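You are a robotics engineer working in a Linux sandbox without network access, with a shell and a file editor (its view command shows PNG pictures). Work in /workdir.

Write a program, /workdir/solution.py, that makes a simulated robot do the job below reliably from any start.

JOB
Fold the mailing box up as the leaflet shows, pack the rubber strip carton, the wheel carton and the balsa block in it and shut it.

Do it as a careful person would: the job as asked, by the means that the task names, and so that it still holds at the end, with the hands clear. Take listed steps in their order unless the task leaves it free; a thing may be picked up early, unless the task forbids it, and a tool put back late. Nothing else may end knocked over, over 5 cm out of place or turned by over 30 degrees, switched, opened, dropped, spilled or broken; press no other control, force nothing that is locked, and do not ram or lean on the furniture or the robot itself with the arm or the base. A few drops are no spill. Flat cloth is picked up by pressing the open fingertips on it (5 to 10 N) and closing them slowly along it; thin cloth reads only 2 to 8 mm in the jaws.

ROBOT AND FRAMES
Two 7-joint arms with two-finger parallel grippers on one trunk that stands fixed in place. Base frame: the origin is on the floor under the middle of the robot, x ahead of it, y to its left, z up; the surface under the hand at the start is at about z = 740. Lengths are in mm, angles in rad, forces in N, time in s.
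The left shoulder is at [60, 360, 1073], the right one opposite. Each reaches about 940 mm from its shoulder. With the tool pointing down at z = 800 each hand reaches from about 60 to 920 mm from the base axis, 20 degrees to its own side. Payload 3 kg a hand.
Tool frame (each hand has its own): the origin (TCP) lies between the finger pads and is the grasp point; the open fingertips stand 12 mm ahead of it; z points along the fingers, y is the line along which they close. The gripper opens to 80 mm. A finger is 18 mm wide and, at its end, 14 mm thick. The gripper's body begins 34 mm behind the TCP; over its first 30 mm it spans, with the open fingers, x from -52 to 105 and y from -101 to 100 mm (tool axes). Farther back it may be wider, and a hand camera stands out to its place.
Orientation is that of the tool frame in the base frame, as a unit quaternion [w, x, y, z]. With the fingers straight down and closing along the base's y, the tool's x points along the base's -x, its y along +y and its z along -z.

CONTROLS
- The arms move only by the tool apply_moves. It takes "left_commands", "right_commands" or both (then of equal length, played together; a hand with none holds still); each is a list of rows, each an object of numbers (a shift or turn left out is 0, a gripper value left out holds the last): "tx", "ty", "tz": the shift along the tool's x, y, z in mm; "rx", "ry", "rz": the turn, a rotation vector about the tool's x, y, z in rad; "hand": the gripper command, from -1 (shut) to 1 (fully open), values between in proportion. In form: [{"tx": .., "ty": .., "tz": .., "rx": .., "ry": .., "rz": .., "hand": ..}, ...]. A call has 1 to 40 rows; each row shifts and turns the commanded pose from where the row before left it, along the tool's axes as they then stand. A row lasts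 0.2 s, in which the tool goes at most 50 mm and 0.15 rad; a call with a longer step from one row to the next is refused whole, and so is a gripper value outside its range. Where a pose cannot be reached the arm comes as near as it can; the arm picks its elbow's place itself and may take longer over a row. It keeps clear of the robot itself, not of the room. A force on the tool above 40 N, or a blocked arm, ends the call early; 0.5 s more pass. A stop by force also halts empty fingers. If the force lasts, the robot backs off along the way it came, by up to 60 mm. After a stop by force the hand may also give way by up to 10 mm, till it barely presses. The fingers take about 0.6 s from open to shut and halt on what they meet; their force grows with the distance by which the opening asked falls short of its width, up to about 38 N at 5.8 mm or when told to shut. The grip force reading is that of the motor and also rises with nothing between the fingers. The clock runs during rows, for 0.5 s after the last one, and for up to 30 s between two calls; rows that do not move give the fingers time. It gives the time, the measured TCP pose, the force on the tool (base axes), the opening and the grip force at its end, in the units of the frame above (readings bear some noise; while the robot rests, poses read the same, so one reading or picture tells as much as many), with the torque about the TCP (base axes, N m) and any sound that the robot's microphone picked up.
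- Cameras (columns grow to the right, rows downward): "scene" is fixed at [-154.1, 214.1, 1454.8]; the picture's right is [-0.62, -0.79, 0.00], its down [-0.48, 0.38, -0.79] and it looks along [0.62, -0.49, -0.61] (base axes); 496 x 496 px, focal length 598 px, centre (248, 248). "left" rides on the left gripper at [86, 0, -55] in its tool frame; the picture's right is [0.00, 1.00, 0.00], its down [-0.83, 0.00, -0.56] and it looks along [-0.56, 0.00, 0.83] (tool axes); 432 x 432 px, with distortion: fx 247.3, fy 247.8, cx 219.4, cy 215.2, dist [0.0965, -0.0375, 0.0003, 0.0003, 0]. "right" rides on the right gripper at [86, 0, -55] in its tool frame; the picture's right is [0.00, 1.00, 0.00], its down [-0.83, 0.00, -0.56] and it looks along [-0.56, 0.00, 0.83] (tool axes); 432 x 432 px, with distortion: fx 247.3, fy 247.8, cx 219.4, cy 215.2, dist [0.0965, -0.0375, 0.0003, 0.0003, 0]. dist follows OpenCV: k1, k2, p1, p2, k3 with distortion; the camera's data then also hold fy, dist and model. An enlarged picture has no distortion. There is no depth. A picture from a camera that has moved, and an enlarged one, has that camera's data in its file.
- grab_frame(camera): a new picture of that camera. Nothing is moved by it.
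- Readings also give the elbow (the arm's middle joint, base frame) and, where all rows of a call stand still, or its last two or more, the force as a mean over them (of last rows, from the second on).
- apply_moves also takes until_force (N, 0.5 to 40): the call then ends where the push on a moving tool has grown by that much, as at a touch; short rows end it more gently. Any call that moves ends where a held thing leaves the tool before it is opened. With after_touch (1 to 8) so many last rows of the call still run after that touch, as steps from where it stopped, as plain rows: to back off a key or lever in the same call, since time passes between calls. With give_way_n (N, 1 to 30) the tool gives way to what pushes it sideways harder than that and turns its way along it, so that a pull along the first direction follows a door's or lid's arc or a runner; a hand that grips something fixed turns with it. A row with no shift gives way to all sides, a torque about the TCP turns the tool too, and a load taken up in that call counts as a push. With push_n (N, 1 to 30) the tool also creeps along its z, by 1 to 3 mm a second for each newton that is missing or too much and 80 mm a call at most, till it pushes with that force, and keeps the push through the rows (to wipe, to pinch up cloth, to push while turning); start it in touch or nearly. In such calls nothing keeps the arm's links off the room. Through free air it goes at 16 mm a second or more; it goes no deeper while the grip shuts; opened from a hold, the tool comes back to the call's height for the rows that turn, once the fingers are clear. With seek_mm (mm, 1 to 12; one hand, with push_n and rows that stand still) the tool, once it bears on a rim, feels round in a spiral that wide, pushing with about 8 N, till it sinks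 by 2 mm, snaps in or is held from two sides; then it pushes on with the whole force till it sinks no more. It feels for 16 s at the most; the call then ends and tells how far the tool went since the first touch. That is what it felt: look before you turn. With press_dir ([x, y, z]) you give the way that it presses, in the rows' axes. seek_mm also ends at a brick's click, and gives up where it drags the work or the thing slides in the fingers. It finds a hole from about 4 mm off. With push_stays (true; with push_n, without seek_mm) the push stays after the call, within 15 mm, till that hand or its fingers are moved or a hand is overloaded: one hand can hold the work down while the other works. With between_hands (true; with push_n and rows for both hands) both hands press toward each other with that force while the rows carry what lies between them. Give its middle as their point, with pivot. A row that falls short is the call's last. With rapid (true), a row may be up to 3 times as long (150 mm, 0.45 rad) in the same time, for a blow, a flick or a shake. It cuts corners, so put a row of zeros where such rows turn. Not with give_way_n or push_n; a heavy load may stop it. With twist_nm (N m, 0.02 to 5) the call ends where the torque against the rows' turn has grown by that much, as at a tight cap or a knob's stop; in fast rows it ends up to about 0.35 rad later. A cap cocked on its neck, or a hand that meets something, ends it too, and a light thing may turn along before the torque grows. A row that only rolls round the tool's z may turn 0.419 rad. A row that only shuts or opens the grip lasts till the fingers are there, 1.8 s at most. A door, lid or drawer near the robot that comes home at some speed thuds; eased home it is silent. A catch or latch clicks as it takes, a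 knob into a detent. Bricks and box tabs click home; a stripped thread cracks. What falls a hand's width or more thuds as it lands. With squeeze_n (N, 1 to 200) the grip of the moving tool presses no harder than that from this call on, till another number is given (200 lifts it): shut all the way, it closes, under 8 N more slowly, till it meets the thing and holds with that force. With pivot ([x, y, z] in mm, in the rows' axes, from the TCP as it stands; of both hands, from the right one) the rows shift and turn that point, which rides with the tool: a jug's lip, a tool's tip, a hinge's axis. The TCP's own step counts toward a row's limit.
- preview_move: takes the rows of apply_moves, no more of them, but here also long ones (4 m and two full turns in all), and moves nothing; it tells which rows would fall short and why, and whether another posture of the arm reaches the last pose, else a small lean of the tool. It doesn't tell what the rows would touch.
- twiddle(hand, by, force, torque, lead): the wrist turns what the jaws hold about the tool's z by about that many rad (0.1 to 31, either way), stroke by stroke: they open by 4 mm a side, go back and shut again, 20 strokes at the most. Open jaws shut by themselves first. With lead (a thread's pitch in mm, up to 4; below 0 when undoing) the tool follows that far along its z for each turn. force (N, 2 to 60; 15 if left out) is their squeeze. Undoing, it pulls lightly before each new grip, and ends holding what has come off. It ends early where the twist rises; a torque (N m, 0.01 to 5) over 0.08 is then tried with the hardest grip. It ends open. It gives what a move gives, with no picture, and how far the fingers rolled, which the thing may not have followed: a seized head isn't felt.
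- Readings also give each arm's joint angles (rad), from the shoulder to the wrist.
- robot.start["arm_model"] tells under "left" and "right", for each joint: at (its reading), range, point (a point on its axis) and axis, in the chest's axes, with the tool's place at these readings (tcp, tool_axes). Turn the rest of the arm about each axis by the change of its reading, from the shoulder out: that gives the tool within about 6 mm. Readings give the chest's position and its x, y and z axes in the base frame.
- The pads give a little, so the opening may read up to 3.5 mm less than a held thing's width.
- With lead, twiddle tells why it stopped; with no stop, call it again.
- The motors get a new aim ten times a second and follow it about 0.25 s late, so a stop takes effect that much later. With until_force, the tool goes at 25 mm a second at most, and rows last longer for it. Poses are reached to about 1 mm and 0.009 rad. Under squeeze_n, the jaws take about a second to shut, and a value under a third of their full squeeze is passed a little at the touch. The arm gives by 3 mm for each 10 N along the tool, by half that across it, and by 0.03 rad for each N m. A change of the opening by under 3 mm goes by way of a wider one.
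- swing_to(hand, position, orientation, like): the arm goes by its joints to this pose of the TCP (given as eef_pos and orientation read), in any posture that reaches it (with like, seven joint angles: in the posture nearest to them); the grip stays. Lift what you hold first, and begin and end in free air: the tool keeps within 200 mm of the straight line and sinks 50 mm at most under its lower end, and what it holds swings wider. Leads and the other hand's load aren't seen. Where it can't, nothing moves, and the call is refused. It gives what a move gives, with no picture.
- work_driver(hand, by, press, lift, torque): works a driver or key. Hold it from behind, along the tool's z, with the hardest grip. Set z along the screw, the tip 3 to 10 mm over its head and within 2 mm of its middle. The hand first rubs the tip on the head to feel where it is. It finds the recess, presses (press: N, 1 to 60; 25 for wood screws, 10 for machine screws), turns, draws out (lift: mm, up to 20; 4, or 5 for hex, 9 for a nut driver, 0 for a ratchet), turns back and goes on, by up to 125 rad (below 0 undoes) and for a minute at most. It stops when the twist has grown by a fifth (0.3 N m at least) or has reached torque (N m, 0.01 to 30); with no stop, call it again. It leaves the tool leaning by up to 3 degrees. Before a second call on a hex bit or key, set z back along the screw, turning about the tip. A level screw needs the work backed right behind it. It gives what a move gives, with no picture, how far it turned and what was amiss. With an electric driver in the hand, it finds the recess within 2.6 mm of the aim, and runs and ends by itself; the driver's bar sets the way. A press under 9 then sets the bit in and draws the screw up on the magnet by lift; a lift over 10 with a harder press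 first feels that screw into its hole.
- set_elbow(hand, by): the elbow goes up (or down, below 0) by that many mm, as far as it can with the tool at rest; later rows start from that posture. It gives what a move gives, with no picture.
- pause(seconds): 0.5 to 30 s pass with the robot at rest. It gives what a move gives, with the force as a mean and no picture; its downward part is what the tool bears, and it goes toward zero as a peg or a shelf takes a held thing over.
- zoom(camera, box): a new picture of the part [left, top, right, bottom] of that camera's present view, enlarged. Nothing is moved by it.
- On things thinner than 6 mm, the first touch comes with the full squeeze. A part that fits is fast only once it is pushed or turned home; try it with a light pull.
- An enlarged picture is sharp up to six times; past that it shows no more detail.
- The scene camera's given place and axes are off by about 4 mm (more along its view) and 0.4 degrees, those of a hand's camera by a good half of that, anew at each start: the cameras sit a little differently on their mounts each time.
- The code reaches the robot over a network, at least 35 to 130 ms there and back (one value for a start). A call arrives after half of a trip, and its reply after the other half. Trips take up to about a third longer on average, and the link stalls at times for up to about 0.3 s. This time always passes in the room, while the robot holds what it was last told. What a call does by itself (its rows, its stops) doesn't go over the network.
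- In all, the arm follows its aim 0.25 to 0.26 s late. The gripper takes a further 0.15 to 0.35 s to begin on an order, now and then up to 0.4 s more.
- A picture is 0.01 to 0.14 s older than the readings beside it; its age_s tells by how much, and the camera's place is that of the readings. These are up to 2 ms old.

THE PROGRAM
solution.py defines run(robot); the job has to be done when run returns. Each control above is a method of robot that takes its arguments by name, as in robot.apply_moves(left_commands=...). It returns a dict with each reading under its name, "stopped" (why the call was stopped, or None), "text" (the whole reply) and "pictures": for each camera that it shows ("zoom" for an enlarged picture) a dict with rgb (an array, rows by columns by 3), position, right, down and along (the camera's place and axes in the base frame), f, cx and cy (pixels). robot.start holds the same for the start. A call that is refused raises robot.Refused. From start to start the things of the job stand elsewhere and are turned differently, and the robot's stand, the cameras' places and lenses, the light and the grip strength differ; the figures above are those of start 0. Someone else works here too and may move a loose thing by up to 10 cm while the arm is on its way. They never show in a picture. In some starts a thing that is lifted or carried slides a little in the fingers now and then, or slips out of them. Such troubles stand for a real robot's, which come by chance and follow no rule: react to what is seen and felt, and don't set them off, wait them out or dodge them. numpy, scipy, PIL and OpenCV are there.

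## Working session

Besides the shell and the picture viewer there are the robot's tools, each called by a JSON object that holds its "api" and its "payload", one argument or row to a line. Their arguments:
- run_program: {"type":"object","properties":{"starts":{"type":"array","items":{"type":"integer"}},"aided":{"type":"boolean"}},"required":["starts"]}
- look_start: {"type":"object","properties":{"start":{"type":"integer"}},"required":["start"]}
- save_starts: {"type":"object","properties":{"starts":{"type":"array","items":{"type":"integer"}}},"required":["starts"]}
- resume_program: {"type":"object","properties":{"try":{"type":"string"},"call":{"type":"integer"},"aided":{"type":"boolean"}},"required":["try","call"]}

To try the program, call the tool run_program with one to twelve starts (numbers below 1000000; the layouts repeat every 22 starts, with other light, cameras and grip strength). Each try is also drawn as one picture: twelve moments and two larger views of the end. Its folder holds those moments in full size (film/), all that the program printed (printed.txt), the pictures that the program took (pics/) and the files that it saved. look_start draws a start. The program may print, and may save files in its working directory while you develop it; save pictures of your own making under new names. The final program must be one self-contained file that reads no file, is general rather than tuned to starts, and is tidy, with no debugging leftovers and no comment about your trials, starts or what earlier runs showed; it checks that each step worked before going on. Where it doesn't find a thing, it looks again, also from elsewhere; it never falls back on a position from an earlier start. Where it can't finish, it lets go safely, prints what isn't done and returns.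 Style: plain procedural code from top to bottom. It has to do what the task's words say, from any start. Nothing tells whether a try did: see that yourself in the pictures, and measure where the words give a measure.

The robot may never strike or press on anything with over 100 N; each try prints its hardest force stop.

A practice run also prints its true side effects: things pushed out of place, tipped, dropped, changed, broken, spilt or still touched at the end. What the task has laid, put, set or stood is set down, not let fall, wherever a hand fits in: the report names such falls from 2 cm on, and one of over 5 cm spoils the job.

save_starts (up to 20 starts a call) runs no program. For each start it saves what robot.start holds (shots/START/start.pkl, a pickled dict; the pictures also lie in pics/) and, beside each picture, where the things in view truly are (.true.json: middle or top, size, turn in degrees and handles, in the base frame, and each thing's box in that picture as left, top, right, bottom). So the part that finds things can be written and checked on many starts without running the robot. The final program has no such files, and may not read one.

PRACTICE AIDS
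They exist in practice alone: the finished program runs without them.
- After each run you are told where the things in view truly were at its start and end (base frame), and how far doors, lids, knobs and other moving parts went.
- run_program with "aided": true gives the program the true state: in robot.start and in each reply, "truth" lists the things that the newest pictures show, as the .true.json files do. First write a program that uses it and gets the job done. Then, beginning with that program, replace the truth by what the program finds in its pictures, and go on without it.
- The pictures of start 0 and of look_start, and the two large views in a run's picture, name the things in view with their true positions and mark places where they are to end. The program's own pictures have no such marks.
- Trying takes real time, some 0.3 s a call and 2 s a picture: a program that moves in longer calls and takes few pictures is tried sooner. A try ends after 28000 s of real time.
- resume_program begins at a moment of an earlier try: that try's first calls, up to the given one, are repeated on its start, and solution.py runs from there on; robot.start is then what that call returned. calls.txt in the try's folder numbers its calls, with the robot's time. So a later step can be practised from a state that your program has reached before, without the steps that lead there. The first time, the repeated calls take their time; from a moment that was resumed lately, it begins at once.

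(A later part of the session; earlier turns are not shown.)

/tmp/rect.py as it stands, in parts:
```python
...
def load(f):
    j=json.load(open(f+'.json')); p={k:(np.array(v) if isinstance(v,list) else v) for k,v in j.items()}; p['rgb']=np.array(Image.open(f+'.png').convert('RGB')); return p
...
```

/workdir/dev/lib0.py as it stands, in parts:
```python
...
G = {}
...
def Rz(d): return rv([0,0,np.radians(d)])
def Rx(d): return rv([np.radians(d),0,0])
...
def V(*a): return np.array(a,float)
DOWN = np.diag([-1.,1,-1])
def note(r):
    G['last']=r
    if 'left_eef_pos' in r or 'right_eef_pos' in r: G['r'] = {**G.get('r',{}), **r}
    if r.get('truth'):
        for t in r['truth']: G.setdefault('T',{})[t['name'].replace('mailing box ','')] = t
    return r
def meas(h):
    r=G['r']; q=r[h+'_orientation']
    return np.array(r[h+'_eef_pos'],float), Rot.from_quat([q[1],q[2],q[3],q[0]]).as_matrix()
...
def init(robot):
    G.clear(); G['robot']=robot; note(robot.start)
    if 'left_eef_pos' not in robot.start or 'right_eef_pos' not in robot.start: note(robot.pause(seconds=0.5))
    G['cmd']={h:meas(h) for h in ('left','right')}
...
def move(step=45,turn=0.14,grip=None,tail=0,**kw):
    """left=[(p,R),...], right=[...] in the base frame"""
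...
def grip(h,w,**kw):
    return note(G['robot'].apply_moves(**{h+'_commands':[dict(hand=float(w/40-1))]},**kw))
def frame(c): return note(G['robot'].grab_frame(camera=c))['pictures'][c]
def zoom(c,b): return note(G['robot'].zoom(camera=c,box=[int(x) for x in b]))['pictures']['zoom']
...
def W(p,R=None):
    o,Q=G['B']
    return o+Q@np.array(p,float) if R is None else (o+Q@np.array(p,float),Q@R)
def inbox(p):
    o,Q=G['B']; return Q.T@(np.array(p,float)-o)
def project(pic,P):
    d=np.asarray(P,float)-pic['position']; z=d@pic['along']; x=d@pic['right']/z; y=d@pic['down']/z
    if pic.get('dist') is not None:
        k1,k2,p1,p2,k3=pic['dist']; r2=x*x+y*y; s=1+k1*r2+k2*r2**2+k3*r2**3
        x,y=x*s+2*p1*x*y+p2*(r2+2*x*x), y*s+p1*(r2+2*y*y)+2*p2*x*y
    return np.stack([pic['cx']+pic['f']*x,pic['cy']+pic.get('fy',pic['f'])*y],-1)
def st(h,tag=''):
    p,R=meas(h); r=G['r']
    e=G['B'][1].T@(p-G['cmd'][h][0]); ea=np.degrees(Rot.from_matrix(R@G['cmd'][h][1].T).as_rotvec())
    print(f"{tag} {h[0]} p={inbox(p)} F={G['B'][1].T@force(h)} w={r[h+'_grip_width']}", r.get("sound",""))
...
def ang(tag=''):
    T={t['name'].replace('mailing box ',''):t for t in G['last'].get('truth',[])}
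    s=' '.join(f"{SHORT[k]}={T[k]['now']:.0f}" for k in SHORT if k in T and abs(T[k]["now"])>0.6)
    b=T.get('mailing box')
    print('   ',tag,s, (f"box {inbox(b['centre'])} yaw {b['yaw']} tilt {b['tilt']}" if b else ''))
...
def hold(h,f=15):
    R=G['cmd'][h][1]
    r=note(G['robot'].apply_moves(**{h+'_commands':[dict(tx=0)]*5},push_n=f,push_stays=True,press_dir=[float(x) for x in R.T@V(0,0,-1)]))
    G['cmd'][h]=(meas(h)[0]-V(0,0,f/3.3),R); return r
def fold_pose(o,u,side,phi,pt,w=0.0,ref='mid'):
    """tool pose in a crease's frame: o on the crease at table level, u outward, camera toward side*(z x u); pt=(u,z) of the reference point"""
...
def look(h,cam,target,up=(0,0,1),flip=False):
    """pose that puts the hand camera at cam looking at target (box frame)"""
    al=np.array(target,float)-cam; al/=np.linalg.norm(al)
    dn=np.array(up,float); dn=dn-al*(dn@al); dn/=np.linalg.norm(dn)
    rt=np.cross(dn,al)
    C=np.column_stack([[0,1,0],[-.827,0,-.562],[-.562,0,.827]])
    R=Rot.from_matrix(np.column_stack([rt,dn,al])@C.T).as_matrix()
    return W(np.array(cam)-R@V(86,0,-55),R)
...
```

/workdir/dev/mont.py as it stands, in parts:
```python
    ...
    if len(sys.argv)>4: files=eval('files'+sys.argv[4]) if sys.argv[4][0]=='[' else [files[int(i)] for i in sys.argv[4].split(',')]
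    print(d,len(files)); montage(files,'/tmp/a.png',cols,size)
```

{"api": "run_program", "payload": {
  "starts": [9],
  "aided": true
}}

```text
start 9: the program ran to its end; ended at 45 s after 26 calls; force stops 0; side effects: none; picture: runs/011_start9/film.png
truly, at the start (base frame, mm): mailing box middle [555.0, 170.0, 741.0], turned -6.0 degrees; rubber strip carton middle [435.0, -98.0, 754.0], turned -69.0 degrees; mailing box inside top [555.0, 172.0, 743.0], turned -6.0 degrees; wheel carton middle [573.0, -171.0, 753.0], turned 136.0 degrees; balsa block middle [555.0, -82.0, 752.0], turned 163.0 degrees; mailing box back wall middle [565.0, 271.0, 741.0], turned to -0.0 degrees (shut 90.0, open 0.0); mailing box lid middle [574.0, 367.0, 741.0], turned to 0.0 degrees (shut 90.0, open 0.0); mailing box right back ear middle [683.0, 259.0, 741.0], turned to 0.0 degrees (shut 90.0, open 0.0); mailing box right lid wing middle [683.0, 359.0, 741.0], turned to 0.0 degrees (shut 90.0, open 0.0); mailing box left back ear middle [446.0, 283.0, 741.0], turned to 0.0 degrees (shut 90.0, open 0.0); mailing box left lid wing middle [466.0, 381.0, 741.0], turned to 0.0 degrees (shut 90.0, open 0.0); polishing cloth middle [443.0, -361.0, 754.0], its own corners [[332.0, -288.0, 755.0], [358.0, -375.0, 741.0], [558.0, -382.0, 741.0], [502.0, -273.0, 741.0]], 38% lying open; mailing box lid flap middle [583.0, 459.0, 741.0], turned to 0.0 degrees (shut 90.0, open 0.0); mailing box right side middle [673.0, 158.0, 741.0], turned to 0.0 degrees (shut 90.0, open 0.0); mailing box left side middle [436.0, 182.0, 741.0], turned to 0.0 degrees (shut 90.0, open 0.0); box leaflet middle [827.0, 112.0, 873.0], turned -97.0 degrees
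truly, at the end (base frame, mm): mailing box middle [566.0, 169.0, 742.0], turned -5.0 degrees; rubber strip carton middle [435.0, -98.0, 754.0], turned -69.0 degrees; mailing box inside top [566.0, 171.0, 743.0], turned -5.0 degrees; wheel carton middle [573.0, -171.0, 753.0], turned 136.0 degrees; balsa block middle [555.0, -82.0, 752.0], turned 163.0 degrees; mailing box left lid wing middle [473.0, 378.0, 742.0], turned to 0.3 degrees (shut 90.0, open 0.0); mailing box lid middle [582.0, 367.0, 741.0], turned to 0.0 degrees (shut 90.0, open 0.0); mailing box left back ear middle [456.0, 279.0, 742.0], turned to 0.2 degrees (shut 90.0, open 0.0); mailing box lid flap middle [589.0, 458.0, 742.0], turned to 0.2 degrees (shut 90.0, open 0.0); mailing box back wall middle [574.0, 270.0, 742.0], turned to -0.0 degrees (shut 90.0, open 0.0); mailing box right lid wing middle [691.0, 361.0, 742.0], turned to 0.1 degrees (shut 90.0, open 0.0); mailing box left side middle [447.0, 178.0, 742.0], turned to 0.2 degrees (shut 90.0, open 0.0); mailing box inner wall middle [554.0, 16.0, 742.0], turned to -0.0 degrees (shut 90.0, open 0.0); propeller unit middle [611.0, 600.0, 771.0], turned -90.0 degrees; mailing box wall top middle [556.0, 42.0, 742.0], turned to -0.0 degrees (shut 90.0, open 0.0); mailing box right back ear middle [693.0, 260.0, 742.0], turned to 0.2 degrees (shut 90.0, open 0.0)
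truly, parts that move: mailing box back wall turns from 90 (shut) to 0 (open) degrees: -0 at the start, -0.1 to 0.1 on the way, -0 at the end; mailing box lid turns from 90 (shut) to 0 (open) degrees: 0 at the start, -0.1 to 0.1 on the way, 0 at the end; mailing box right back ear turns from 90 (shut) to 0 (open) degrees: 0 at the start, 0 to 0.2 on the way, 0.2 at the end; mailing box right lid wing turns from 90 (shut) to 0 (open) degrees: 0 at the start, 0 to 0.1 on the way, 0.1 at the end; mailing box left back ear turns from 90 (shut) to 0 (open) degrees: 0 at the start, 0 to 0.2 on the way, 0.2 at the end; mailing box left lid wing turns from 90 (shut) to 0 (open) degrees: 0 at the start, 0 to 0.9 on the way, 0.3 at the end; mailing box lid flap turns from 90 (shut) to 0 (open) degrees: 0 at the start, 0 to 0.2 on the way, 0.2 at the end; mailing box right side turns from 90 (shut) to 0 (open) degrees: 0 at the start, 0 to 0 on the way, 0 at the end
down l p=[-113.2    0.2   13.9] F=[-3.6  2.1 13.9] w=64.9 
sq l p=[-112.2    0.2   14. ] F=[-1.8  1.5 13.6] w=54.1 
      box [3.  0.3 1. ] yaw -5.0 tilt 0
9.9 0.2 [0.279, 0.419, 0.073, 2.599, -0.429, 0.096, -0.89] [-0.02, -0.01, 0.06]
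1 l p=[-111.6    0.    15.3] F=[-0.9  2.2  8. ] w=54.4 
    10.9 gf 0.1  box [3.  0.3 1. ] yaw -5.0 tilt 0
4 l p=[-111.1   -0.2   17. ] F=[-1.1  2.5  5.4] w=54.7 
    12.0 gf 0.0  box [3.  0.3 1. ] yaw -5.0 tilt 0
10 l p=[-109.2   -0.6   21.1] F=[-1.1  0.4  8.3] w=54.5 
    13.5 gf 0.0  box [3.  0.3 1. ] yaw -5.0 tilt 0
18 l p=[-105.4   -0.9   26.4] F=[-3.2  1.3  7.2] w=53.6 
    15.1 gf 0.1  box [ 4.1 -0.6  1. ] yaw -5.0 tilt 0
26 l p=[-100.6   -0.7   30.4] F=[-4.4  1.2 11.4] w=52.9 
    16.6 gf 0.0  box [ 4.1 -0.6  1. ] yaw -5.0 tilt 0
33 l p=[-96.   -0.6  33.6] F=[-4.6 -2.3 13.3] w=52.5 
    18.2 gf 0.0  box [ 5.1 -0.5  1. ] yaw -5.0 tilt 0
    rest  box [12.   0.2  1. ] yaw -5.0 tilt 0
down l p=[-92.9 209.7  13.7] F=[-3.1  0.2 11.4] w=58.1 
sq l p=[-93.5 210.2  13.8] F=[-4.8  0.2 13.6] w=40.7 
     LW=1 box [15.1 -0.5  2. ] yaw -6.0 tilt 0
32.7 10.0 [-0.237, 0.419, 0.096, 2.606, -0.321, 0.082, -1.497] [0.01, -0.23, 0.0]
1 l p=[-96.3 210.2  15.1] F=[ 3.2 -1.7  5.7] w=8.4 
    34.9 gf 1.1  box [13.   0.3  2. ] yaw -5.0 tilt 0
4 l p=[-95.7 210.   15.6] F=[ 0.7 -0.7  6.4] w=0.2 
    35.9 gf 17.9  box [11.   0.1  2. ] yaw -5.0 tilt 0
10 l p=[-94.5 209.6  17.3] F=[ 1.  -0.8  0.9] w=0.2 
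    37.3 gf 17.9  box [11.   0.1  2. ] yaw -5.0 tilt 0
18 l p=[-91.9 209.8  21.3] F=[-0.5 -0.2  0. ] w=0.2 
    38.8 gf 18.0  box [11.   0.1  2. ] yaw -5.0 tilt 0
26 l p=[-87.3 209.6  24.5] F=[-0.7  0.1 -0.4] w=0.2 
    40.4 gf 17.4  box [11.   0.1  2. ] yaw -5.0 tilt 0
33 l p=[-83.2 209.7  26.3] F=[-0.  -1.  -0.1] w=0.2 
    41.9 gf 18.2  box [11.   0.1  2. ] yaw -5.0 tilt 0
    rest  box [11.   0.1  2. ] yaw -5.0 tilt 0
```

```bash
cd /workdir; ls -l --time-style=full-iso $(ls -d runs/* | tail -1)/solution.py
```

```text
-rw-r--r-- 1 agent agent 7482 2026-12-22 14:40:29.406969772 +0000 runs/011_start9/solution.py
```

```bash
cd /workdir/dev; cat >> lib0.py <<'EOF'
def tilt_of(h,u):
    a=meas(h)[1][:,2]; return np.degrees(np.arcsin(a@(G['B'][1]@u)))
EOF
cat > e4.py <<'EOF'
def run(robot):
    init(robot); G['B']=(V(555,170,740),Rz(-5.6))
    h='left'
    move(right=look('right',V(0,-330,260),V(0,50,0)),left=W((0,0,200),DOWN))
    frame('right')
    for sq,o,u,L in ((8,V(-96.5,0,0),V(-1,0,0),45),(10,V(-92,210,0),V(-1,0,0),37.5),(10,V(0,272,0),V(0,1,0),38)):
        b=inbox(G['T']['mailing box']['centre']); o=o+V(b[0],b[1],0)
        if L==38: o=V(b[0],b[1]-130.7,0); u=V(0,-1,0); L=44.3
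        P=lambda *a,**k: fold_pose(o,u,-1 if L!=44.3 else -1,*a,**k)
        s=25; w0=s+L
        move(left=P(-5,(10,60)),grip=w0,squeeze_n=200)
        move(left=P(-5,(L+5,6),w0,'outer')); move(left=[P(-5,(L+5,0.2),w0,'outer'),P(-5,(L-3,0.2),w0,'outer')],step=2); st(h,'nudge'); ang()
        o=o-2*u
        move(left=[P(-2,(-s,2),w0,'inner'),P(-1,(-s,-5),w0,'inner')],step=2); st(h,'down'); print(G['r']['left_ft_torque'],tilt_of(h,u))
        grip(h,0,squeeze_n=sq)
        st(h,'sq'); ang(f"{G['r']['t']} gf {G['r']['left_grasp_force']} {G['r']['left_ft_torque']}")
        def at(phi):
            f=np.radians(phi); zi=3+max(0,12*np.sin(f)); ui=-s+12*(np.cos(f)-1)*(f>0)
            b=V(np.cos(f),np.sin(f)); p=V(ui,zi-0.5)
            w=-(p@b)+np.sqrt((p@b)**2-p@p+L**2)
            return P(phi,(ui,zi-9),w,'inner')
        for phi in (1,4,10,18,26,33):
            move(left=at(phi),turn=0.01 if phi<5 else 0.03); st(h,phi); ang(f"{G['r']['t']} gf {G['r']['left_grasp_force']} {tilt_of(h,u):.1f}")
        move(left=P(33,(-s-2,16),60,'inner'),grip=80,squeeze_n=200,tail=3); ang('rest')
        move(left=P(0,(0,100)))
EOF
./mk lib0.py e4.py
```

```text
(no output)
```

{"api": "run_program", "payload": {
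  "starts": [9],
  "aided": true
}}

```text
start 9: the program ran to its end; ended at 79 s after 41 calls; force stops 0; side effects: none; picture: runs/012_start9/film.png
truly, at the start (base frame, mm): mailing box middle [555.0, 170.0, 741.0], turned -6.0 degrees; rubber strip carton middle [435.0, -98.0, 754.0], turned -69.0 degrees; mailing box inside top [555.0, 172.0, 743.0], turned -6.0 degrees; wheel carton middle [573.0, -171.0, 753.0], turned 136.0 degrees; balsa block middle [555.0, -82.0, 752.0], turned 163.0 degrees; mailing box back wall middle [565.0, 271.0, 741.0], turned to -0.0 degrees (shut 90.0, open 0.0); mailing box lid middle [574.0, 367.0, 741.0], turned to 0.0 degrees (shut 90.0, open 0.0); mailing box right back ear middle [683.0, 259.0, 741.0], turned to 0.0 degrees (shut 90.0, open 0.0); mailing box right lid wing middle [683.0, 359.0, 741.0], turned to 0.0 degrees (shut 90.0, open 0.0); mailing box left back ear middle [446.0, 283.0, 741.0], turned to 0.0 degrees (shut 90.0, open 0.0); mailing box left lid wing middle [466.0, 381.0, 741.0], turned to 0.0 degrees (shut 90.0, open 0.0); polishing cloth middle [443.0, -361.0, 754.0], its own corners [[332.0, -288.0, 755.0], [358.0, -375.0, 741.0], [558.0, -382.0, 741.0], [502.0, -273.0, 741.0]], 38% lying open; mailing box lid flap middle [583.0, 459.0, 741.0], turned to 0.0 degrees (shut 90.0, open 0.0); mailing box right side middle [673.0, 158.0, 741.0], turned to 0.0 degrees (shut 90.0, open 0.0); mailing box left side middle [436.0, 182.0, 741.0], turned to 0.0 degrees (shut 90.0, open 0.0); box leaflet middle [827.0, 112.0, 873.0], turned -97.0 degrees
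truly, at the end (base frame, mm): mailing box middle [529.0, 196.0, 742.0], turned -5.0 degrees; rubber strip carton middle [435.0, -98.0, 754.0], turned -69.0 degrees; mailing box inside top [529.0, 198.0, 743.0], turned -5.0 degrees; balsa block middle [555.0, -82.0, 752.0], turned 163.0 degrees; mailing box inner wall middle [515.0, 44.0, 741.0], turned to 0.1 degrees (shut 90.0, open 0.0); mailing box wall top middle [517.0, 69.0, 742.0], turned to -0.1 degrees (shut 90.0, open 0.0); mailing box front wall middle [520.0, 95.0, 742.0], turned to 0.0 degrees (shut 90.0, open 0.0); mailing box left front ear middle [401.0, 104.0, 742.0], turned to 0.0 degrees (shut 90.0, open 0.0); mailing box right front ear middle [638.0, 81.0, 742.0], turned to 0.0 degrees (shut 90.0, open 0.0); mailing box left side middle [411.0, 208.0, 742.0], turned to 0.1 degrees (shut 90.0, open 0.0); mailing box right side middle [648.0, 185.0, 742.0], turned to 0.1 degrees (shut 90.0, open 0.0); mailing box back wall middle [539.0, 298.0, 741.0], turned to 0.0 degrees (shut 90.0, open 0.0); mailing box left back ear middle [420.0, 308.0, 742.0], turned to 0.1 degrees (shut 90.0, open 0.0); mailing box right back ear middle [657.0, 286.0, 742.0], turned to 0.2 degrees (shut 90.0, open 0.0); box leaflet middle [827.0, 112.0, 873.0], turned -97.0 degrees; mailing box lid middle [548.0, 394.0, 741.0], turned to -0.0 degrees (shut 90.0, open 0.0)
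truly, parts that move: mailing box back wall turns from 90 (shut) to 0 (open) degrees: -0 at the start, -0.1 to 0.1 on the way, 0 at the end; mailing box lid turns from 90 (shut) to 0 (open) degrees: 0 at the start, -0.1 to 0.1 on the way, -0 at the end; mailing box right back ear turns from 90 (shut) to 0 (open) degrees: 0 at the start, 0 to 0.2 on the way, 0.2 at the end; mailing box right lid wing turns from 90 (shut) to 0 (open) degrees: 0 at the start, 0 to 0 on the way, 0 at the end; mailing box left back ear turns from 90 (shut) to 0 (open) degrees: 0 at the start, 0 to 0.1 on the way, 0.1 at the end; mailing box left lid wing turns from 90 (shut) to 0 (open) degrees: 0 at the start, 0 to 7.9 on the way, 0.4 at the end; mailing box lid flap turns from 90 (shut) to 0 (open) degrees: 0 at the start, 0 to 0.2 on the way, 0.2 at the end; mailing box right side turns from 90 (shut) to 0 (open) degrees: 0 at the start, 0 to 0.1 on the way, 0.1 at the end
14.9  -1.5   1. ] yaw -7.0 tilt 0
26 l p=[-90.5  -0.4  23.7] F=[ 0.2 -0.3  1.1] w=0.0 
    25.5 gf 0.0 26.2  box [-16.9  -1.7   2. ] yaw -7.0 tilt 0
33 l p=[-84.2  -0.8  26.2] F=[ 0.2 -0.2  0.7] w=0.0 
    27.1 gf 0.0 32.9  box [-16.9  -1.7   2. ] yaw -7.0 tilt 0
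    rest  box [-16.9  -1.7   1. ] yaw -7.0 tilt 0
nudge l p=[-113.2  208.2   16.2] F=[-0.5  0.9  1.5] w=63.0 
      box [-16.9  -1.7   2. ] yaw -7.0 tilt 0
down l p=[-113.3  207.7   13.8] F=[-5.2 -1.3 15.7] w=61.7 
[-0.08, -0.46, -0.06] -1.788824849528589
sq l p=[-112.1  208.1   13.7] F=[-2.2 -0.9 14.7] w=58.6 
    41.7 gf 7.7 [-0.03, -0.35, 0.0]  box [-16.9  -1.7   2. ] yaw -7.0 tilt 0
1 l p=[-111.9  208.3   14.5] F=[-4.1 -2.5 18. ] w=58.6 
    43.6 gf 9.4 -0.7 LW=2 box [-16.9  -1.7   2. ] yaw -7.0 tilt 0
4 l p=[-111.1  208.    16.4] F=[-4.9  0.8 16.7] w=58.1 
    45.3 gf 8.8 2.7 LW=8 box [-16.9  -1.7   2. ] yaw -7.0 tilt 0
10 l p=[-106.2  207.9   19.1] F=[ 3.9  1.  10.1] w=34.8 
    47.2 gf 1.1 8.8  box [-22.   -1.2   2. ] yaw -6.0 tilt 0
18 l p=[-105.2  208.    20. ] F=[0.2 0.2 0.3] w=0.0 
    48.8 gf 0.1 18.0  box [-29.1  -0.8   2. ] yaw -5.0 tilt 0
26 l p=[-99.6 208.2  22.3] F=[0.6 0.1 0.5] w=0.1 
    50.3 gf 0.0 26.1  box [-29.1  -0.8   2. ] yaw -5.0 tilt 0
33 l p=[-93.7 208.5  24.5] F=[-0.8 -0.2  2.5] w=0.1 
    51.9 gf 0.0 32.8  box [-29.1  -0.8   2. ] yaw -5.0 tilt 0
    rest  box [-29.1  -0.8   2. ] yaw -5.0 tilt 0
nudge l p=[ -30.8 -130.2   18.3] F=[-6.9 -0.1 16.4] w=68.9 
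      box [-28.5   4.2   1. ] yaw -5.0 tilt 0
down l p=[ -30.5 -129.8   14.9] F=[-4.8  3.6 16.5] w=68.1 
[-0.47, 0.15, -0.16] -0.22636358793873196
sq l p=[ -29.8 -132.9   15.3] F=[-2.5 -2.6 14.9] w=0.0 
    67.3 gf 0.9 [-0.07, 0.08, 0.01]  box [-27.   19.5   2. ] yaw -5.0 tilt 0
1 l p=[ -30.  -132.1   15. ] F=[-1.  -3.9 12.2] w=0.0 
    68.7 gf 0.1 1.3  box [-27.   19.5   2. ] yaw -5.0 tilt 0
4 l p=[ -29.7 -130.2   15.3] F=[ 2.2 -2.3  7.3] w=0.0 
    70.4 gf 0.1 4.0  box [-27.1  20.5   2. ] yaw -5.0 tilt 0
10 l p=[ -30.7 -126.2   17. ] F=[-0.6 -0.7  3.5] w=0.0 
    71.8 gf 0.1 9.8  box [-27.4  23.4   2. ] yaw -5.0 tilt 0
18 l p=[ -31.3 -121.8   20.6] F=[-0.6 -0.8  1.1] w=0.0 
    73.3 gf 0.1 18.2  box [-28.4  23.3   2. ] yaw -5.0 tilt 0
26 l p=[ -30.9 -116.    24.4] F=[-0.3 -0.5  0.6] w=0.0 
    74.9 gf 0.0 25.9  box [-28.4  23.3   2. ] yaw -5.0 tilt 0
33 l p=[ -30.4 -110.8   27.1] F=[-0.7  0.4 -0.5] w=0.0 
    76.5 gf 0.0 33.1  box [-28.4  23.3   2. ] yaw -5.0 tilt 0
    rest  box [-28.4  23.3   2. ] yaw -5.0 tilt 0
```

```bash
cd /workdir; head -16 runs/012_start9/printed.txt
```

```text
nudge l p=[-104.1   -0.4   16.5] F=[-0.2  0.2  1. ] w=70.1 
      box [4.  0.4 2. ] yaw -5.0 tilt 0
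down l p=[-103.5   -0.6   13.9] F=[-7.1  1.3 19.8] w=68.7 
[-0.02, -0.29, 0.06] -1.7797516307206935
sq l p=[-103.2   -0.6   13.9] F=[-4.9 -0.5 19.4] w=68.6 
    16.3 gf 7.2 [-0.06, -0.23, -0.01]  box [4.  0.4 1. ] yaw -5.0 tilt 0
1 l p=[-102.7   -0.6   14.6] F=[-4.3  1.3 17.4] w=68.5 
    17.8 gf 6.6 -0.4 LS=2 box [4.  0.4 1. ] yaw -5.0 tilt 0
4 l p=[-102.1   -0.8   16.7] F=[-1.4  2.  16.6] w=67.8 
    19.8 gf 6.5 2.3 LS=6 box [4.  0.4 1. ] yaw -5.0 tilt 0
10 l p=[-97.7  -1.3  19.6] F=[ 4.7 -0.4 11.6] w=47.3 
    22.0 gf 0.9 8.6  box [-2.9 -1.3  1. ] yaw -6.0 tilt 0
18 l p=[-96.5  -1.   21.6] F=[-0.4  2.2  5.4] w=18.3 
    24.0 gf 0.0 17.5  box [-14.9  -1.5   1. ] yaw -7.0 tilt 0
26 l p=[-90.5  -0.4  23.7] F=[ 0.2 -0.3  1.1] w=0.0 
    25.5 gf 0.0 26.2  box [-16.9  -1.7   2. ] yaw -7.0 tilt 0
```

```bash
cd /workdir/dev; cat > e4.py <<'EOF'
def run(robot):
    init(robot); G['B']=(V(555,170,740),Rz(-5.6))
    h='left'
    move(right=look('right',V(0,-330,260),V(0,50,0)),left=W((0,0,200),DOWN))
    frame('right')
    for sq,o,u,L in ((13,V(-96.5,0,0),V(-1,0,0),45),(13,V(0,-130.7,0),V(0,-1,0),44.3)):
        b=inbox(G['T']['mailing box']['centre']); o=o+V(b[0],b[1],0)
        P=lambda *a,**k: fold_pose(o,u,-1,*a,**k)
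        s=25; w0=s+L
        move(left=P(-5,(10,60)),grip=w0,squeeze_n=200)
        move(left=P(-5,(L+6,6),w0,'outer')); move(left=[P(-5,(L+6,0.2),w0,'outer'),P(-5,(L-3,0.2),w0,'outer')],step=2); ang()
        o=o-2*u
        move(left=[P(-2,(-s,2),w0,'inner'),P(-1,(-s-3,-6),w0,'inner')],step=2); st(h,'down')
        grip(h,0,squeeze_n=sq)
        st(h,'sq'); ang(f"{G['r']['t']} gf {G['r']['left_grasp_force']}")
        def at(phi):
            f=np.radians(phi); zi=3+max(0,12*np.sin(f)); ui=-s+12*(np.cos(f)-1)*(f>0)
            b=V(np.cos(f),np.sin(f)); p=V(ui,zi-0.5)
            w=-(p@b)+np.sqrt((p@b)**2-p@p+L**2)
            return P(phi,(ui-np.interp(phi,[0,10,33],[6,11,15]),zi-10),w,'inner')
        for phis in ((0,2,5,8),(12,16),(20,24),(28,33)):
            move(left=[at(f) for f in phis],turn=0.04); st(h,phis[-1]); ang(f"{G['r']['t']} gf {G['r']['left_grasp_force']} {tilt_of(h,u):.1f}")
        move(left=P(33,(-s-15,16),60,'inner'),grip=80,squeeze_n=200,tail=3); ang('rest')
        move(left=P(0,(0,100)))
EOF
./mk lib0.py e4.py
```

```text
(no output)
```

{"api": "run_program", "payload": {
  "starts": [9],
  "aided": true
}}

```text
start 9: the program ran to its end; ended at 46 s after 24 calls; force stops 1, the hardest at 40 N; side effects: none; picture: runs/013_start9/film.png
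truly, at the start (base frame, mm): mailing box middle [555.0, 170.0, 741.0], turned -6.0 degrees; rubber strip carton middle [435.0, -98.0, 754.0], turned -69.0 degrees; mailing box inside top [555.0, 172.0, 743.0], turned -6.0 degrees; wheel carton middle [573.0, -171.0, 753.0], turned 136.0 degrees; balsa block middle [555.0, -82.0, 752.0], turned 163.0 degrees; mailing box back wall middle [565.0, 271.0, 741.0], turned to -0.0 degrees (shut 90.0, open 0.0); mailing box lid middle [574.0, 367.0, 741.0], turned to 0.0 degrees (shut 90.0, open 0.0); mailing box right back ear middle [683.0, 259.0, 741.0], turned to 0.0 degrees (shut 90.0, open 0.0); mailing box right lid wing middle [683.0, 359.0, 741.0], turned to 0.0 degrees (shut 90.0, open 0.0); mailing box left back ear middle [446.0, 283.0, 741.0], turned to 0.0 degrees (shut 90.0, open 0.0); mailing box left lid wing middle [466.0, 381.0, 741.0], turned to 0.0 degrees (shut 90.0, open 0.0); polishing cloth middle [443.0, -361.0, 754.0], its own corners [[332.0, -288.0, 755.0], [358.0, -375.0, 741.0], [558.0, -382.0, 741.0], [502.0, -273.0, 741.0]], 38% lying open; mailing box lid flap middle [583.0, 459.0, 741.0], turned to 0.0 degrees (shut 90.0, open 0.0); mailing box right side middle [673.0, 158.0, 741.0], turned to 0.0 degrees (shut 90.0, open 0.0); mailing box left side middle [436.0, 182.0, 741.0], turned to 0.0 degrees (shut 90.0, open 0.0); box leaflet middle [827.0, 112.0, 873.0], turned -97.0 degrees
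truly, at the end (base frame, mm): mailing box middle [582.0, 169.0, 741.0], turned -4.0 degrees; rubber strip carton middle [435.0, -98.0, 754.0], turned -69.0 degrees; mailing box inside top [582.0, 170.0, 743.0], turned -4.0 degrees; wheel carton middle [573.0, -171.0, 753.0], turned 136.0 degrees; balsa block middle [555.0, -82.0, 752.0], turned 163.0 degrees; mailing box front wall middle [574.0, 67.0, 742.0], turned to 0.1 degrees (shut 90.0, open 0.0); mailing box wall top middle [572.0, 41.0, 742.0], turned to 0.0 degrees (shut 90.0, open 0.0); mailing box inner wall middle [570.0, 16.0, 742.0], turned to 0.0 degrees (shut 90.0, open 0.0); mailing box left front ear middle [455.0, 73.0, 742.0], turned to 0.2 degrees (shut 90.0, open 0.0); mailing box right front ear middle [693.0, 56.0, 742.0], turned to 0.2 degrees (shut 90.0, open 0.0); mailing box left side middle [463.0, 177.0, 742.0], turned to 0.5 degrees (shut 90.0, open 0.0); mailing box right side middle [701.0, 160.0, 742.0], turned to 0.2 degrees (shut 90.0, open 0.0); mailing box back wall middle [589.0, 270.0, 741.0], turned to 0.0 degrees (shut 90.0, open 0.0); box leaflet middle [827.0, 112.0, 873.0], turned -97.0 degrees; mailing box left back ear middle [471.0, 278.0, 742.0], turned to 0.5 degrees (shut 90.0, open 0.0); mailing box right back ear middle [708.0, 261.0, 742.0], turned to 0.3 degrees (shut 90.0, open 0.0)
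truly, parts that move: mailing box back wall turns from 90 (shut) to 0 (open) degrees: -0 at the start, -0 to 0.1 on the way, 0 at the end; mailing box lid turns from 90 (shut) to 0 (open) degrees: 0 at the start, -0.1 to 0 on the way, -0 at the end; mailing box right back ear turns from 90 (shut) to 0 (open) degrees: 0 at the start, 0 to 0.3 on the way, 0.3 at the end; mailing box right lid wing turns from 90 (shut) to 0 (open) degrees: 0 at the start, 0 to 0 on the way, 0 at the end; mailing box left back ear turns from 90 (shut) to 0 (open) degrees: 0 at the start, 0 to 0.5 on the way, 0.5 at the end; mailing box left lid wing turns from 90 (shut) to 0 (open) degrees: 0 at the start, 0 to 0.2 on the way, 0.2 at the end; mailing box lid flap turns from 90 (shut) to 0 (open) degrees: 0 at the start, 0 to 0 on the way, 0 at the end; mailing box right side turns from 90 (shut) to 0 (open) degrees: 0 at the start, 0 to 0.2 on the way, 0.2 at the end
      box [4.  0.4 2. ] yaw -5.0 tilt 0
down l p=[-102.1   -0.4   13.9] F=[-9.   2.1 24.2] w=69.3 
sq l p=[-101.1   -0.4   13.8] F=[-6.9  3.1 21.7] w=68.2 
    16.4 gf 12.6  box [6.  0.6 1. ] yaw -5.0 tilt 0
  stopped: stopped in row 2 (left hand): the force on the tool passed its limit at 40 N (the readings are from after the stop); the commanded pose is now the measured one
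8 l p=[-102.    -0.4   14.5] F=[-2.4 -0.6  0. ] w=68.5 
    17.3 gf 0.0 -1.8  box [10. -0.  1.] yaw -5.0 tilt 0
16 l p=[-84.   -1.3  23.8] F=[-9.3  0.4 25. ] w=64.4 
    19.6 gf 0.1 14.1  box [18.1 -0.2  1. ] yaw -5.0 tilt 0
24 l p=[-77.5  -1.6  29.2] F=[-11.2   0.   26.6] w=63.6 
    21.0 gf 0.0 22.4  box [20.1 -0.   1. ] yaw -5.0 tilt 0
33 l p=[-69.4  -1.4  34.3] F=[-14.3   0.4  33.1] w=61.5 
    22.6 gf 0.2 31.6  box [22.1  0.2  1. ] yaw -4.0 tilt 0
    rest  box [27.   1.6  1. ] yaw -4.0 tilt 0
      box [27.   1.6  1. ] yaw -4.0 tilt 0
down l p=[  23.3 -118.8   56.1] F=[0.  0.7 0. ] w=69.9 
sq l p=[  23.1 -118.9   56.2] F=[ 0.4 -0.3  0. ] w=0.0 
    36.7 gf 18.1  box [27.   1.6  1. ] yaw -4.0 tilt 0
8 l p=[  23.2 -109.8   62.5] F=[-1.2  0.2  0.5] w=0.0 
    38.4 gf 18.2 8.1  box [27.   1.6  1. ] yaw -4.0 tilt 0
16 l p=[  24.3 -103.2   67.9] F=[-0.9  0.2  0.3] w=0.0 
    39.8 gf 17.8 15.9  box [27.   1.6  1. ] yaw -4.0 tilt 0
24 l p=[ 25.3 -96.4  72.1] F=[ 1.2 -0.3  0.4] w=0.0 
    41.1 gf 18.1 24.3  box [27.   1.6  1. ] yaw -4.0 tilt 0
33 l p=[ 25.5 -87.3  76.2] F=[ 0.1 -0.2 -0.3] w=0.0 
    42.7 gf 18.0 33.1  box [27.   1.6  1. ] yaw -4.0 tilt 0
    rest  box [27.   1.6  1. ] yaw -4.0 tilt 0
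```

```bash
cd /workdir; cat > /tmp/ortho.py <<'EOF'
import sys,pickle; sys.path.insert(0,'/workdir/dev')
from lib0 import *
tiles=[]
for i in range(22):
    s=pickle.load(open(f'shots/{i}/start.pkl','rb'))
    k=5.0
    xs=np.arange(1250,50,-k); ys=np.arange(650,-850,-k)
    Y,X=np.meshgrid(ys,xs); P=np.stack([X,Y,np.full_like(X,740)],-1)
    out=np.zeros(X.shape+(3,),np.uint8)
    for c in ('scene','left','right'):
        pic=s['pictures'][c]; uv=project(pic,P).astype(np.float32); n=pic['rgb'].shape[0]
        d=P-pic['position']; z=d@pic['along']; ok=(z>0)&(np.abs(d@pic['right'])<z)&(np.abs(d@pic['down'])<z)&(uv>0).all(-1)&(uv<n).all(-1)
        if c!='scene': ok&=uv[...,1]<275
        im=cv2.remap(pic['rgb'],uv[...,0],uv[...,1],cv2.INTER_LINEAR); out[ok]=im[ok]
    for y in (-500,0,500): cv2.line(out,(int((650-y)/k),0),(int((650-y)/k),240),(0,0,255),1)
    for x in (500,1000): cv2.line(out,(0,int((1250-x)/k)),(300,int((1250-x)/k)),(0,0,255),1)
    cv2.putText(out,str(i),(3,15),0,0.6,(255,255,0),2); tiles.append(out)
while len(tiles)%5: tiles.append(np.zeros_like(out))
Image.fromarray(np.vstack([np.hstack(tiles[i:i+5]) for i in range(0,len(tiles),5)])).save('/tmp/a.png')
EOF
python3 /tmp/ortho.py
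```

```text
(no output)
```

View /tmp/a.png

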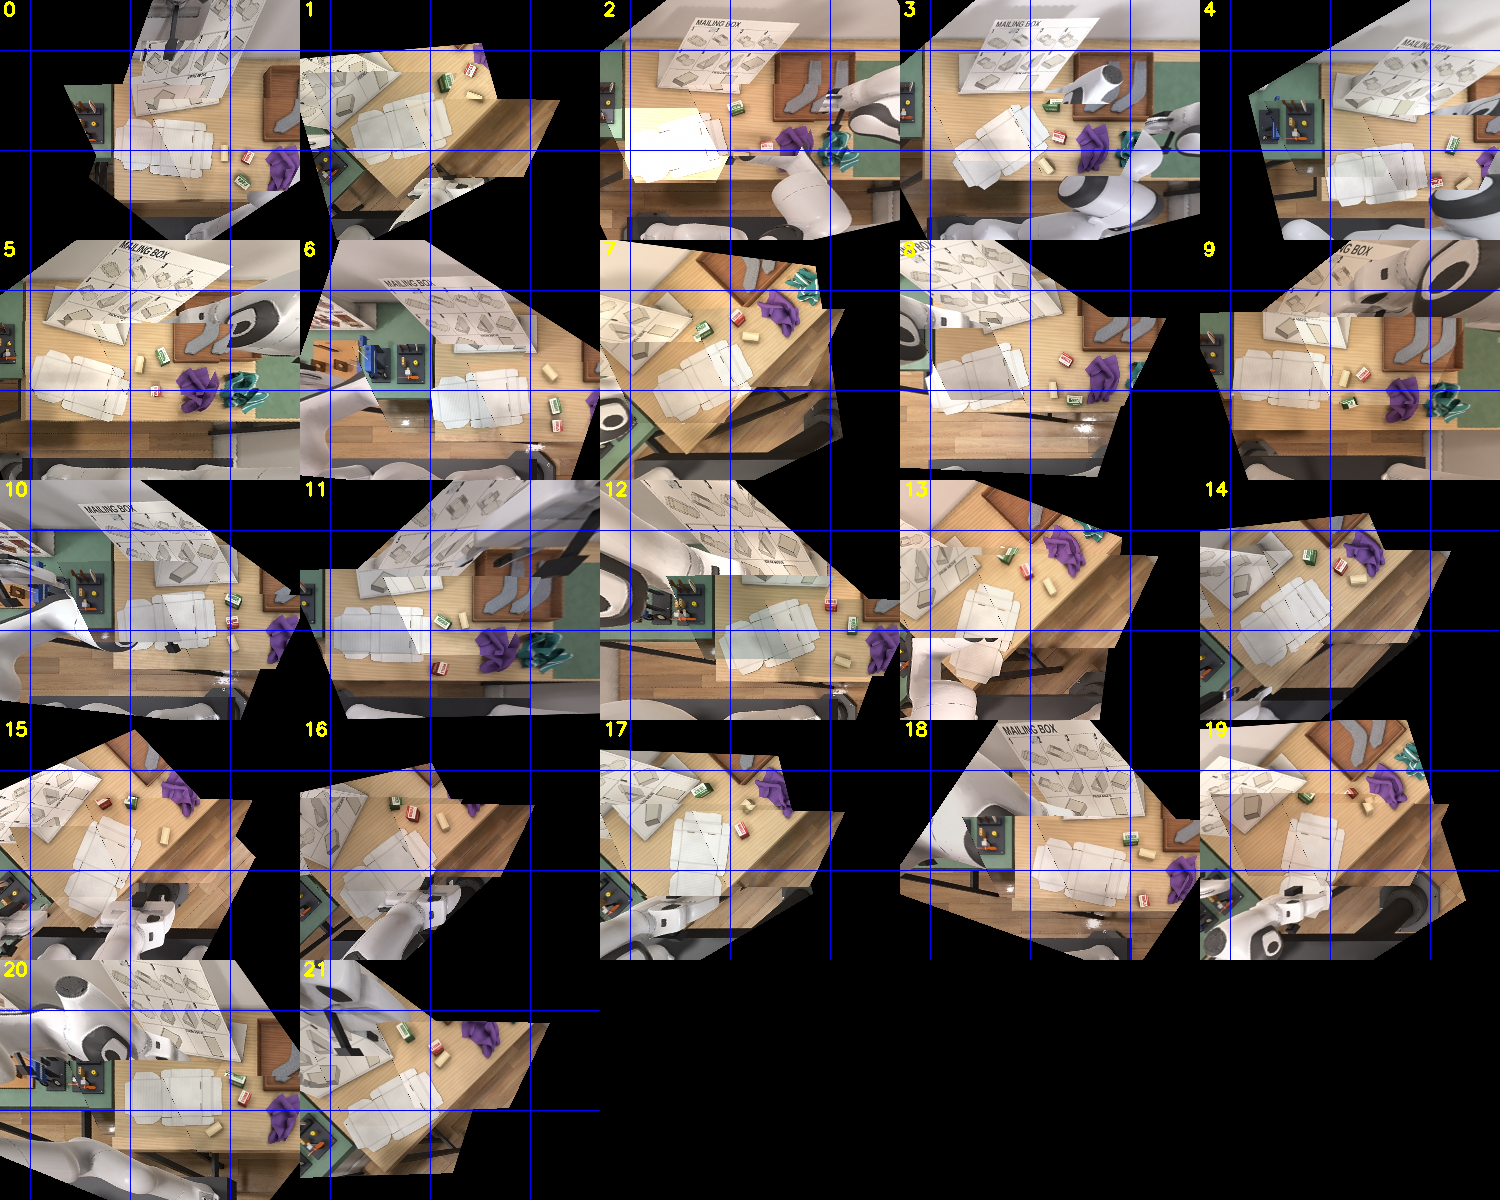

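```bash
cd /workdir/dev; cat >> lib0.py <<'EOF'
def rebox():
    T={t['name']:t for t in G['last'].get('truth',[])}
    if 'mailing box' not in T: print('NO BOX'); return
    b=T['mailing box']; c=V(*b['centre'][:2]); a=np.radians(b['yaw'])
    if 'mailing box lid' in T and abs(T['mailing box lid']['now'])<5 and abs(T.get('mailing box back wall',{'now':0})['now'])<5:
        v=V(*T['mailing box lid']['centre'][:2])-c; a=np.arctan2(v[1],v[0])-np.pi/2
    G['B']=(V(c[0],c[1],740),Rz(np.degrees(a)))
def grab_hold(h,xy,R,w=0,f=22):
    """press a fingertip pair on the card"""
    low=12.3*abs(R[2,2])+9*abs(R[2,0])+3
    move(**{h:W((xy[0],xy[1],low+40),R)},grip=w); move(**{h:W((xy[0],xy[1],low+4),R)})
    move(**{h:W((xy[0],xy[1],low-2),R)},step=1.5); hold(h,f)
def lift_edge(h,o,u,side,L,w=0,pen=6.5,top=65,show=False):
    P=lambda *a,**k: fold_pose(o,u,side,*a,**k)
    off=13.3 if w==0 else -w/2
    move(**{h:P(0,(L+off+5,50))},grip=w); move(**{h:P(0,(L+off+5,4))})
    move(**{h:[P(0,(L+off+5,-0.7)),P(0,(L+off-pen+2,-0.7))]},step=1.6)
    if show: st(h,'edge')
    def at(a):
        t=np.radians(a); return P(0,(L*np.cos(t)+off-np.interp(a,[0,15,40,60],[pen,pen,3,1]),L*np.sin(t)-np.interp(a,[0,20,45,65],[0.7,0.7,7,18])))
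    for A in ([(0,3,6,10),(15,20,25),(35,45),(55,top)] if show else [(0,3,6,10,15,20,25,35,45,55,top)]):
        move(**{h:[at(a) for a in A]},step=4)
        if show: st(h,A[-1]); ang()
    move(**{h:P(0,(L+off+3,26))},step=20); move(**{h:P(0,(L+off+3,70))}); ang('lifted')
EOF
cat > e5.py <<'EOF'
def run(robot):
    init(robot); G['B']=(V(555,170,740),Rz(-5.6))
    RL=Rx(-25)@Rz(-90)@DOWN; h='right'
    move(left=W((0,60,120),RL),right=W((-100,-55,130),Rz(90)@DOWN),grip=0)
    frame('scene')
    grab_hold('left',(0,25),RL)
    o=V(-96.5,-55,0); u=V(-1,0,0)
    lift_edge(h,o,u,1,45,w=70,show=True)
    move(left=W((0,60,70),RL)); move(left=W((0,300,200),RL)); frame('scene'); rebox()
    o=V(-96.5,0,0)
    P=lambda *a,**k: fold_pose(o,u,1,*a,**k)
    move(right=P(0,(5,70)),grip=80); move(right=[P(0,(5,15)),P(0,(0,15))],step=20); grip(h,0); st(h,'pinch'); ang()
    grip(h,50); ang('rest'); grip(h,0); note(robot.pause(seconds=10)); grip(h,50); ang('rest after 10 s')
    move(right=P(0,(0,25))); grip(h,0)
    arc=lambda a,b:[P(f,(-23.5*np.sin(np.radians(f)),1.5+23.5*np.cos(np.radians(f)))) for f in np.linspace(a,b,4)]
    for top in (12,24,33):
        move(right=arc(0,top),turn=0.1); st(h,top); ang()
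        grip(h,60); ang('rest')
        move(right=arc(top,0))
        if top<33: grip(h,0)
    move(right=P(0,(0,100))); note(robot.pause(seconds=10)); ang('later')
EOF
./mk lib0.py e5.py
```

```text
(no output)
```

{"api": "run_program", "payload": {
  "starts": [9],
  "aided": true
}}

```text
start 9: the program ran to its end; ended at 74 s after 40 calls; force stops 0; side effects: none; picture: runs/014_start9/film.png
truly, at the start (base frame, mm): mailing box middle [555.0, 170.0, 741.0], turned -6.0 degrees; rubber strip carton middle [435.0, -98.0, 754.0], turned -69.0 degrees; mailing box inside top [555.0, 172.0, 743.0], turned -6.0 degrees; wheel carton middle [573.0, -171.0, 753.0], turned 136.0 degrees; balsa block middle [555.0, -82.0, 752.0], turned 163.0 degrees; mailing box back wall middle [565.0, 271.0, 741.0], turned to -0.0 degrees (shut 90.0, open 0.0); mailing box lid middle [574.0, 367.0, 741.0], turned to 0.0 degrees (shut 90.0, open 0.0); mailing box right back ear middle [683.0, 259.0, 741.0], turned to 0.0 degrees (shut 90.0, open 0.0); mailing box right lid wing middle [683.0, 359.0, 741.0], turned to 0.0 degrees (shut 90.0, open 0.0); mailing box left back ear middle [446.0, 283.0, 741.0], turned to 0.0 degrees (shut 90.0, open 0.0); mailing box left lid wing middle [466.0, 381.0, 741.0], turned to 0.0 degrees (shut 90.0, open 0.0); polishing cloth middle [443.0, -361.0, 754.0], its own corners [[332.0, -288.0, 755.0], [358.0, -375.0, 741.0], [558.0, -382.0, 741.0], [502.0, -273.0, 741.0]], 38% lying open; mailing box lid flap middle [583.0, 459.0, 741.0], turned to 0.0 degrees (shut 90.0, open 0.0); mailing box right side middle [673.0, 158.0, 741.0], turned to 0.0 degrees (shut 90.0, open 0.0); mailing box left side middle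 [436.0, 182.0, 741.0], turned to 0.0 degrees (shut 90.0, open 0.0); box leaflet middle [827.0, 112.0, 873.0], turned -97.0 degrees
truly, at the end (base frame, mm): mailing box middle [567.0, 171.0, 742.0], turned -5.0 degrees; mailing box inside top [567.0, 173.0, 743.0], turned -5.0 degrees; mailing box left side middle [448.0, 181.0, 742.0], turned to 0.2 degrees (shut 90.0, open 0.0); mailing box left back ear middle [457.0, 282.0, 742.0], turned to 0.3 degrees (shut 90.0, open 0.0); mailing box left front ear middle [440.0, 77.0, 742.0], turned to 0.0 degrees (shut 90.0, open 0.0); mailing box back wall middle [575.0, 272.0, 742.0], turned to -0.0 degrees (shut 90.0, open 0.0); mailing box front wall middle [558.0, 69.0, 742.0], turned to 0.1 degrees (shut 90.0, open 0.0); mailing box lid flap middle [591.0, 460.0, 741.0], turned to 0.0 degrees (shut 90.0, open 0.0); mailing box wall top middle [556.0, 44.0, 742.0], turned to -0.0 degrees (shut 90.0, open 0.0); propeller unit middle [611.0, 600.0, 771.0], turned -90.0 degrees; mailing box inner wall middle [554.0, 18.0, 742.0], turned to -0.0 degrees (shut 90.0, open 0.0); mailing box lid middle [583.0, 369.0, 741.0], turned to 0.0 degrees (shut 90.0, open 0.0); mailing box left lid wing middle [475.0, 380.0, 742.0], turned to 0.0 degrees (shut 90.0, open 0.0); thumb nut middle [675.0, 572.0, 751.0], turned 90.0 degrees; mailing box right lid wing middle [692.0, 362.0, 742.0], turned to 0.0 degrees (shut 90.0, open 0.0); tail fin middle [742.0, 564.0, 770.0], turned -90.0 degrees
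truly, parts that move: mailing box back wall turns from 90 (shut) to 0 (open) degrees: -0 at the start, -0 to 0.1 on the way, -0 at the end; mailing box lid turns from 90 (shut) to 0 (open) degrees: 0 at the start, -0.1 to 0 on the way, 0 at the end; mailing box right back ear turns from 90 (shut) to 0 (open) degrees: 0 at the start, 0 to 0.1 on the way, 0.1 at the end; mailing box right lid wing turns from 90 (shut) to 0 (open) degrees: 0 at the start, 0 to 0 on the way, 0 at the end; mailing box left back ear turns from 90 (shut) to 0 (open) degrees: 0 at the start, 0 to 0.3 on the way, 0.3 at the end; mailing box left lid wing turns from 90 (shut) to 0 (open) degrees: 0 at the start, 0 to 0 on the way, 0 at the end; mailing box lid flap turns from 90 (shut) to 0 (open) degrees: 0 at the start, 0 to 0 on the way, 0 at the end; mailing box right side turns from 90 (shut) to 0 (open) degrees: 0 at the start, 0 to 0.2 on the way, 0.2 at the end
edge r p=[-105.3  -53.8   15. ] F=[-8.6 -1.6  9.5] w=69.9 
10 r p=[-99.7 -55.4  19.2] F=[-0.4  0.1  0.5] w=70.5 
      box [2.  0.2 1. ] yaw -5.0 tilt 0
25 r p=[-97.8 -55.8  29.3] F=[ 0.1 -0.3 -1. ] w=70.5 
      box [2.  0.2 1. ] yaw -5.0 tilt 0
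45 r p=[-90.7 -55.2  35.9] F=[ 0.1 -1.1  0.5] w=70.5 
      box [2.  0.2 1. ] yaw -5.0 tilt 0
65 r p=[-79.4 -55.2  33.8] F=[ 0.  -0.5 -0.4] w=70.5 
      box [2.  0.2 1. ] yaw -5.0 tilt 0
    lifted  box [2.  0.2 1. ] yaw -5.0 tilt 0
pinch r p=[-95.   -1.3  25.5] F=[-0.7  0.3  0.6] w=0.0 
      box [0. 0. 1.] yaw -5.0 tilt 0
    rest  box [0. 0. 1.] yaw -5.0 tilt 0
    rest after 10 s  box [0. 0. 1.] yaw -5.0 tilt 0
12 r p=[-88.1   0.1  35.1] F=[ 0.9 -0.1  0.3] w=0.1 
      box [0. 0. 1.] yaw -5.0 tilt 0
    rest  box [0. 0. 1.] yaw -5.0 tilt 0
24 r p=[-81.1  -0.2  32.9] F=[-0.2  0.1 -0.6] w=0.0 
      box [0. 0. 1.] yaw -5.0 tilt 0
    rest  box [0. 0. 1.] yaw -5.0 tilt 0
33 r p=[-76.2  -0.   31.3] F=[ 0.5 -1.2  1.3] w=0.2 
      box [0. 0. 1.] yaw -5.0 tilt 0
    rest  box [8.9 1.9 1. ] yaw -5.0 tilt 0
    later  box [10.9  1.1  2. ] yaw -5.0 tilt 0
```

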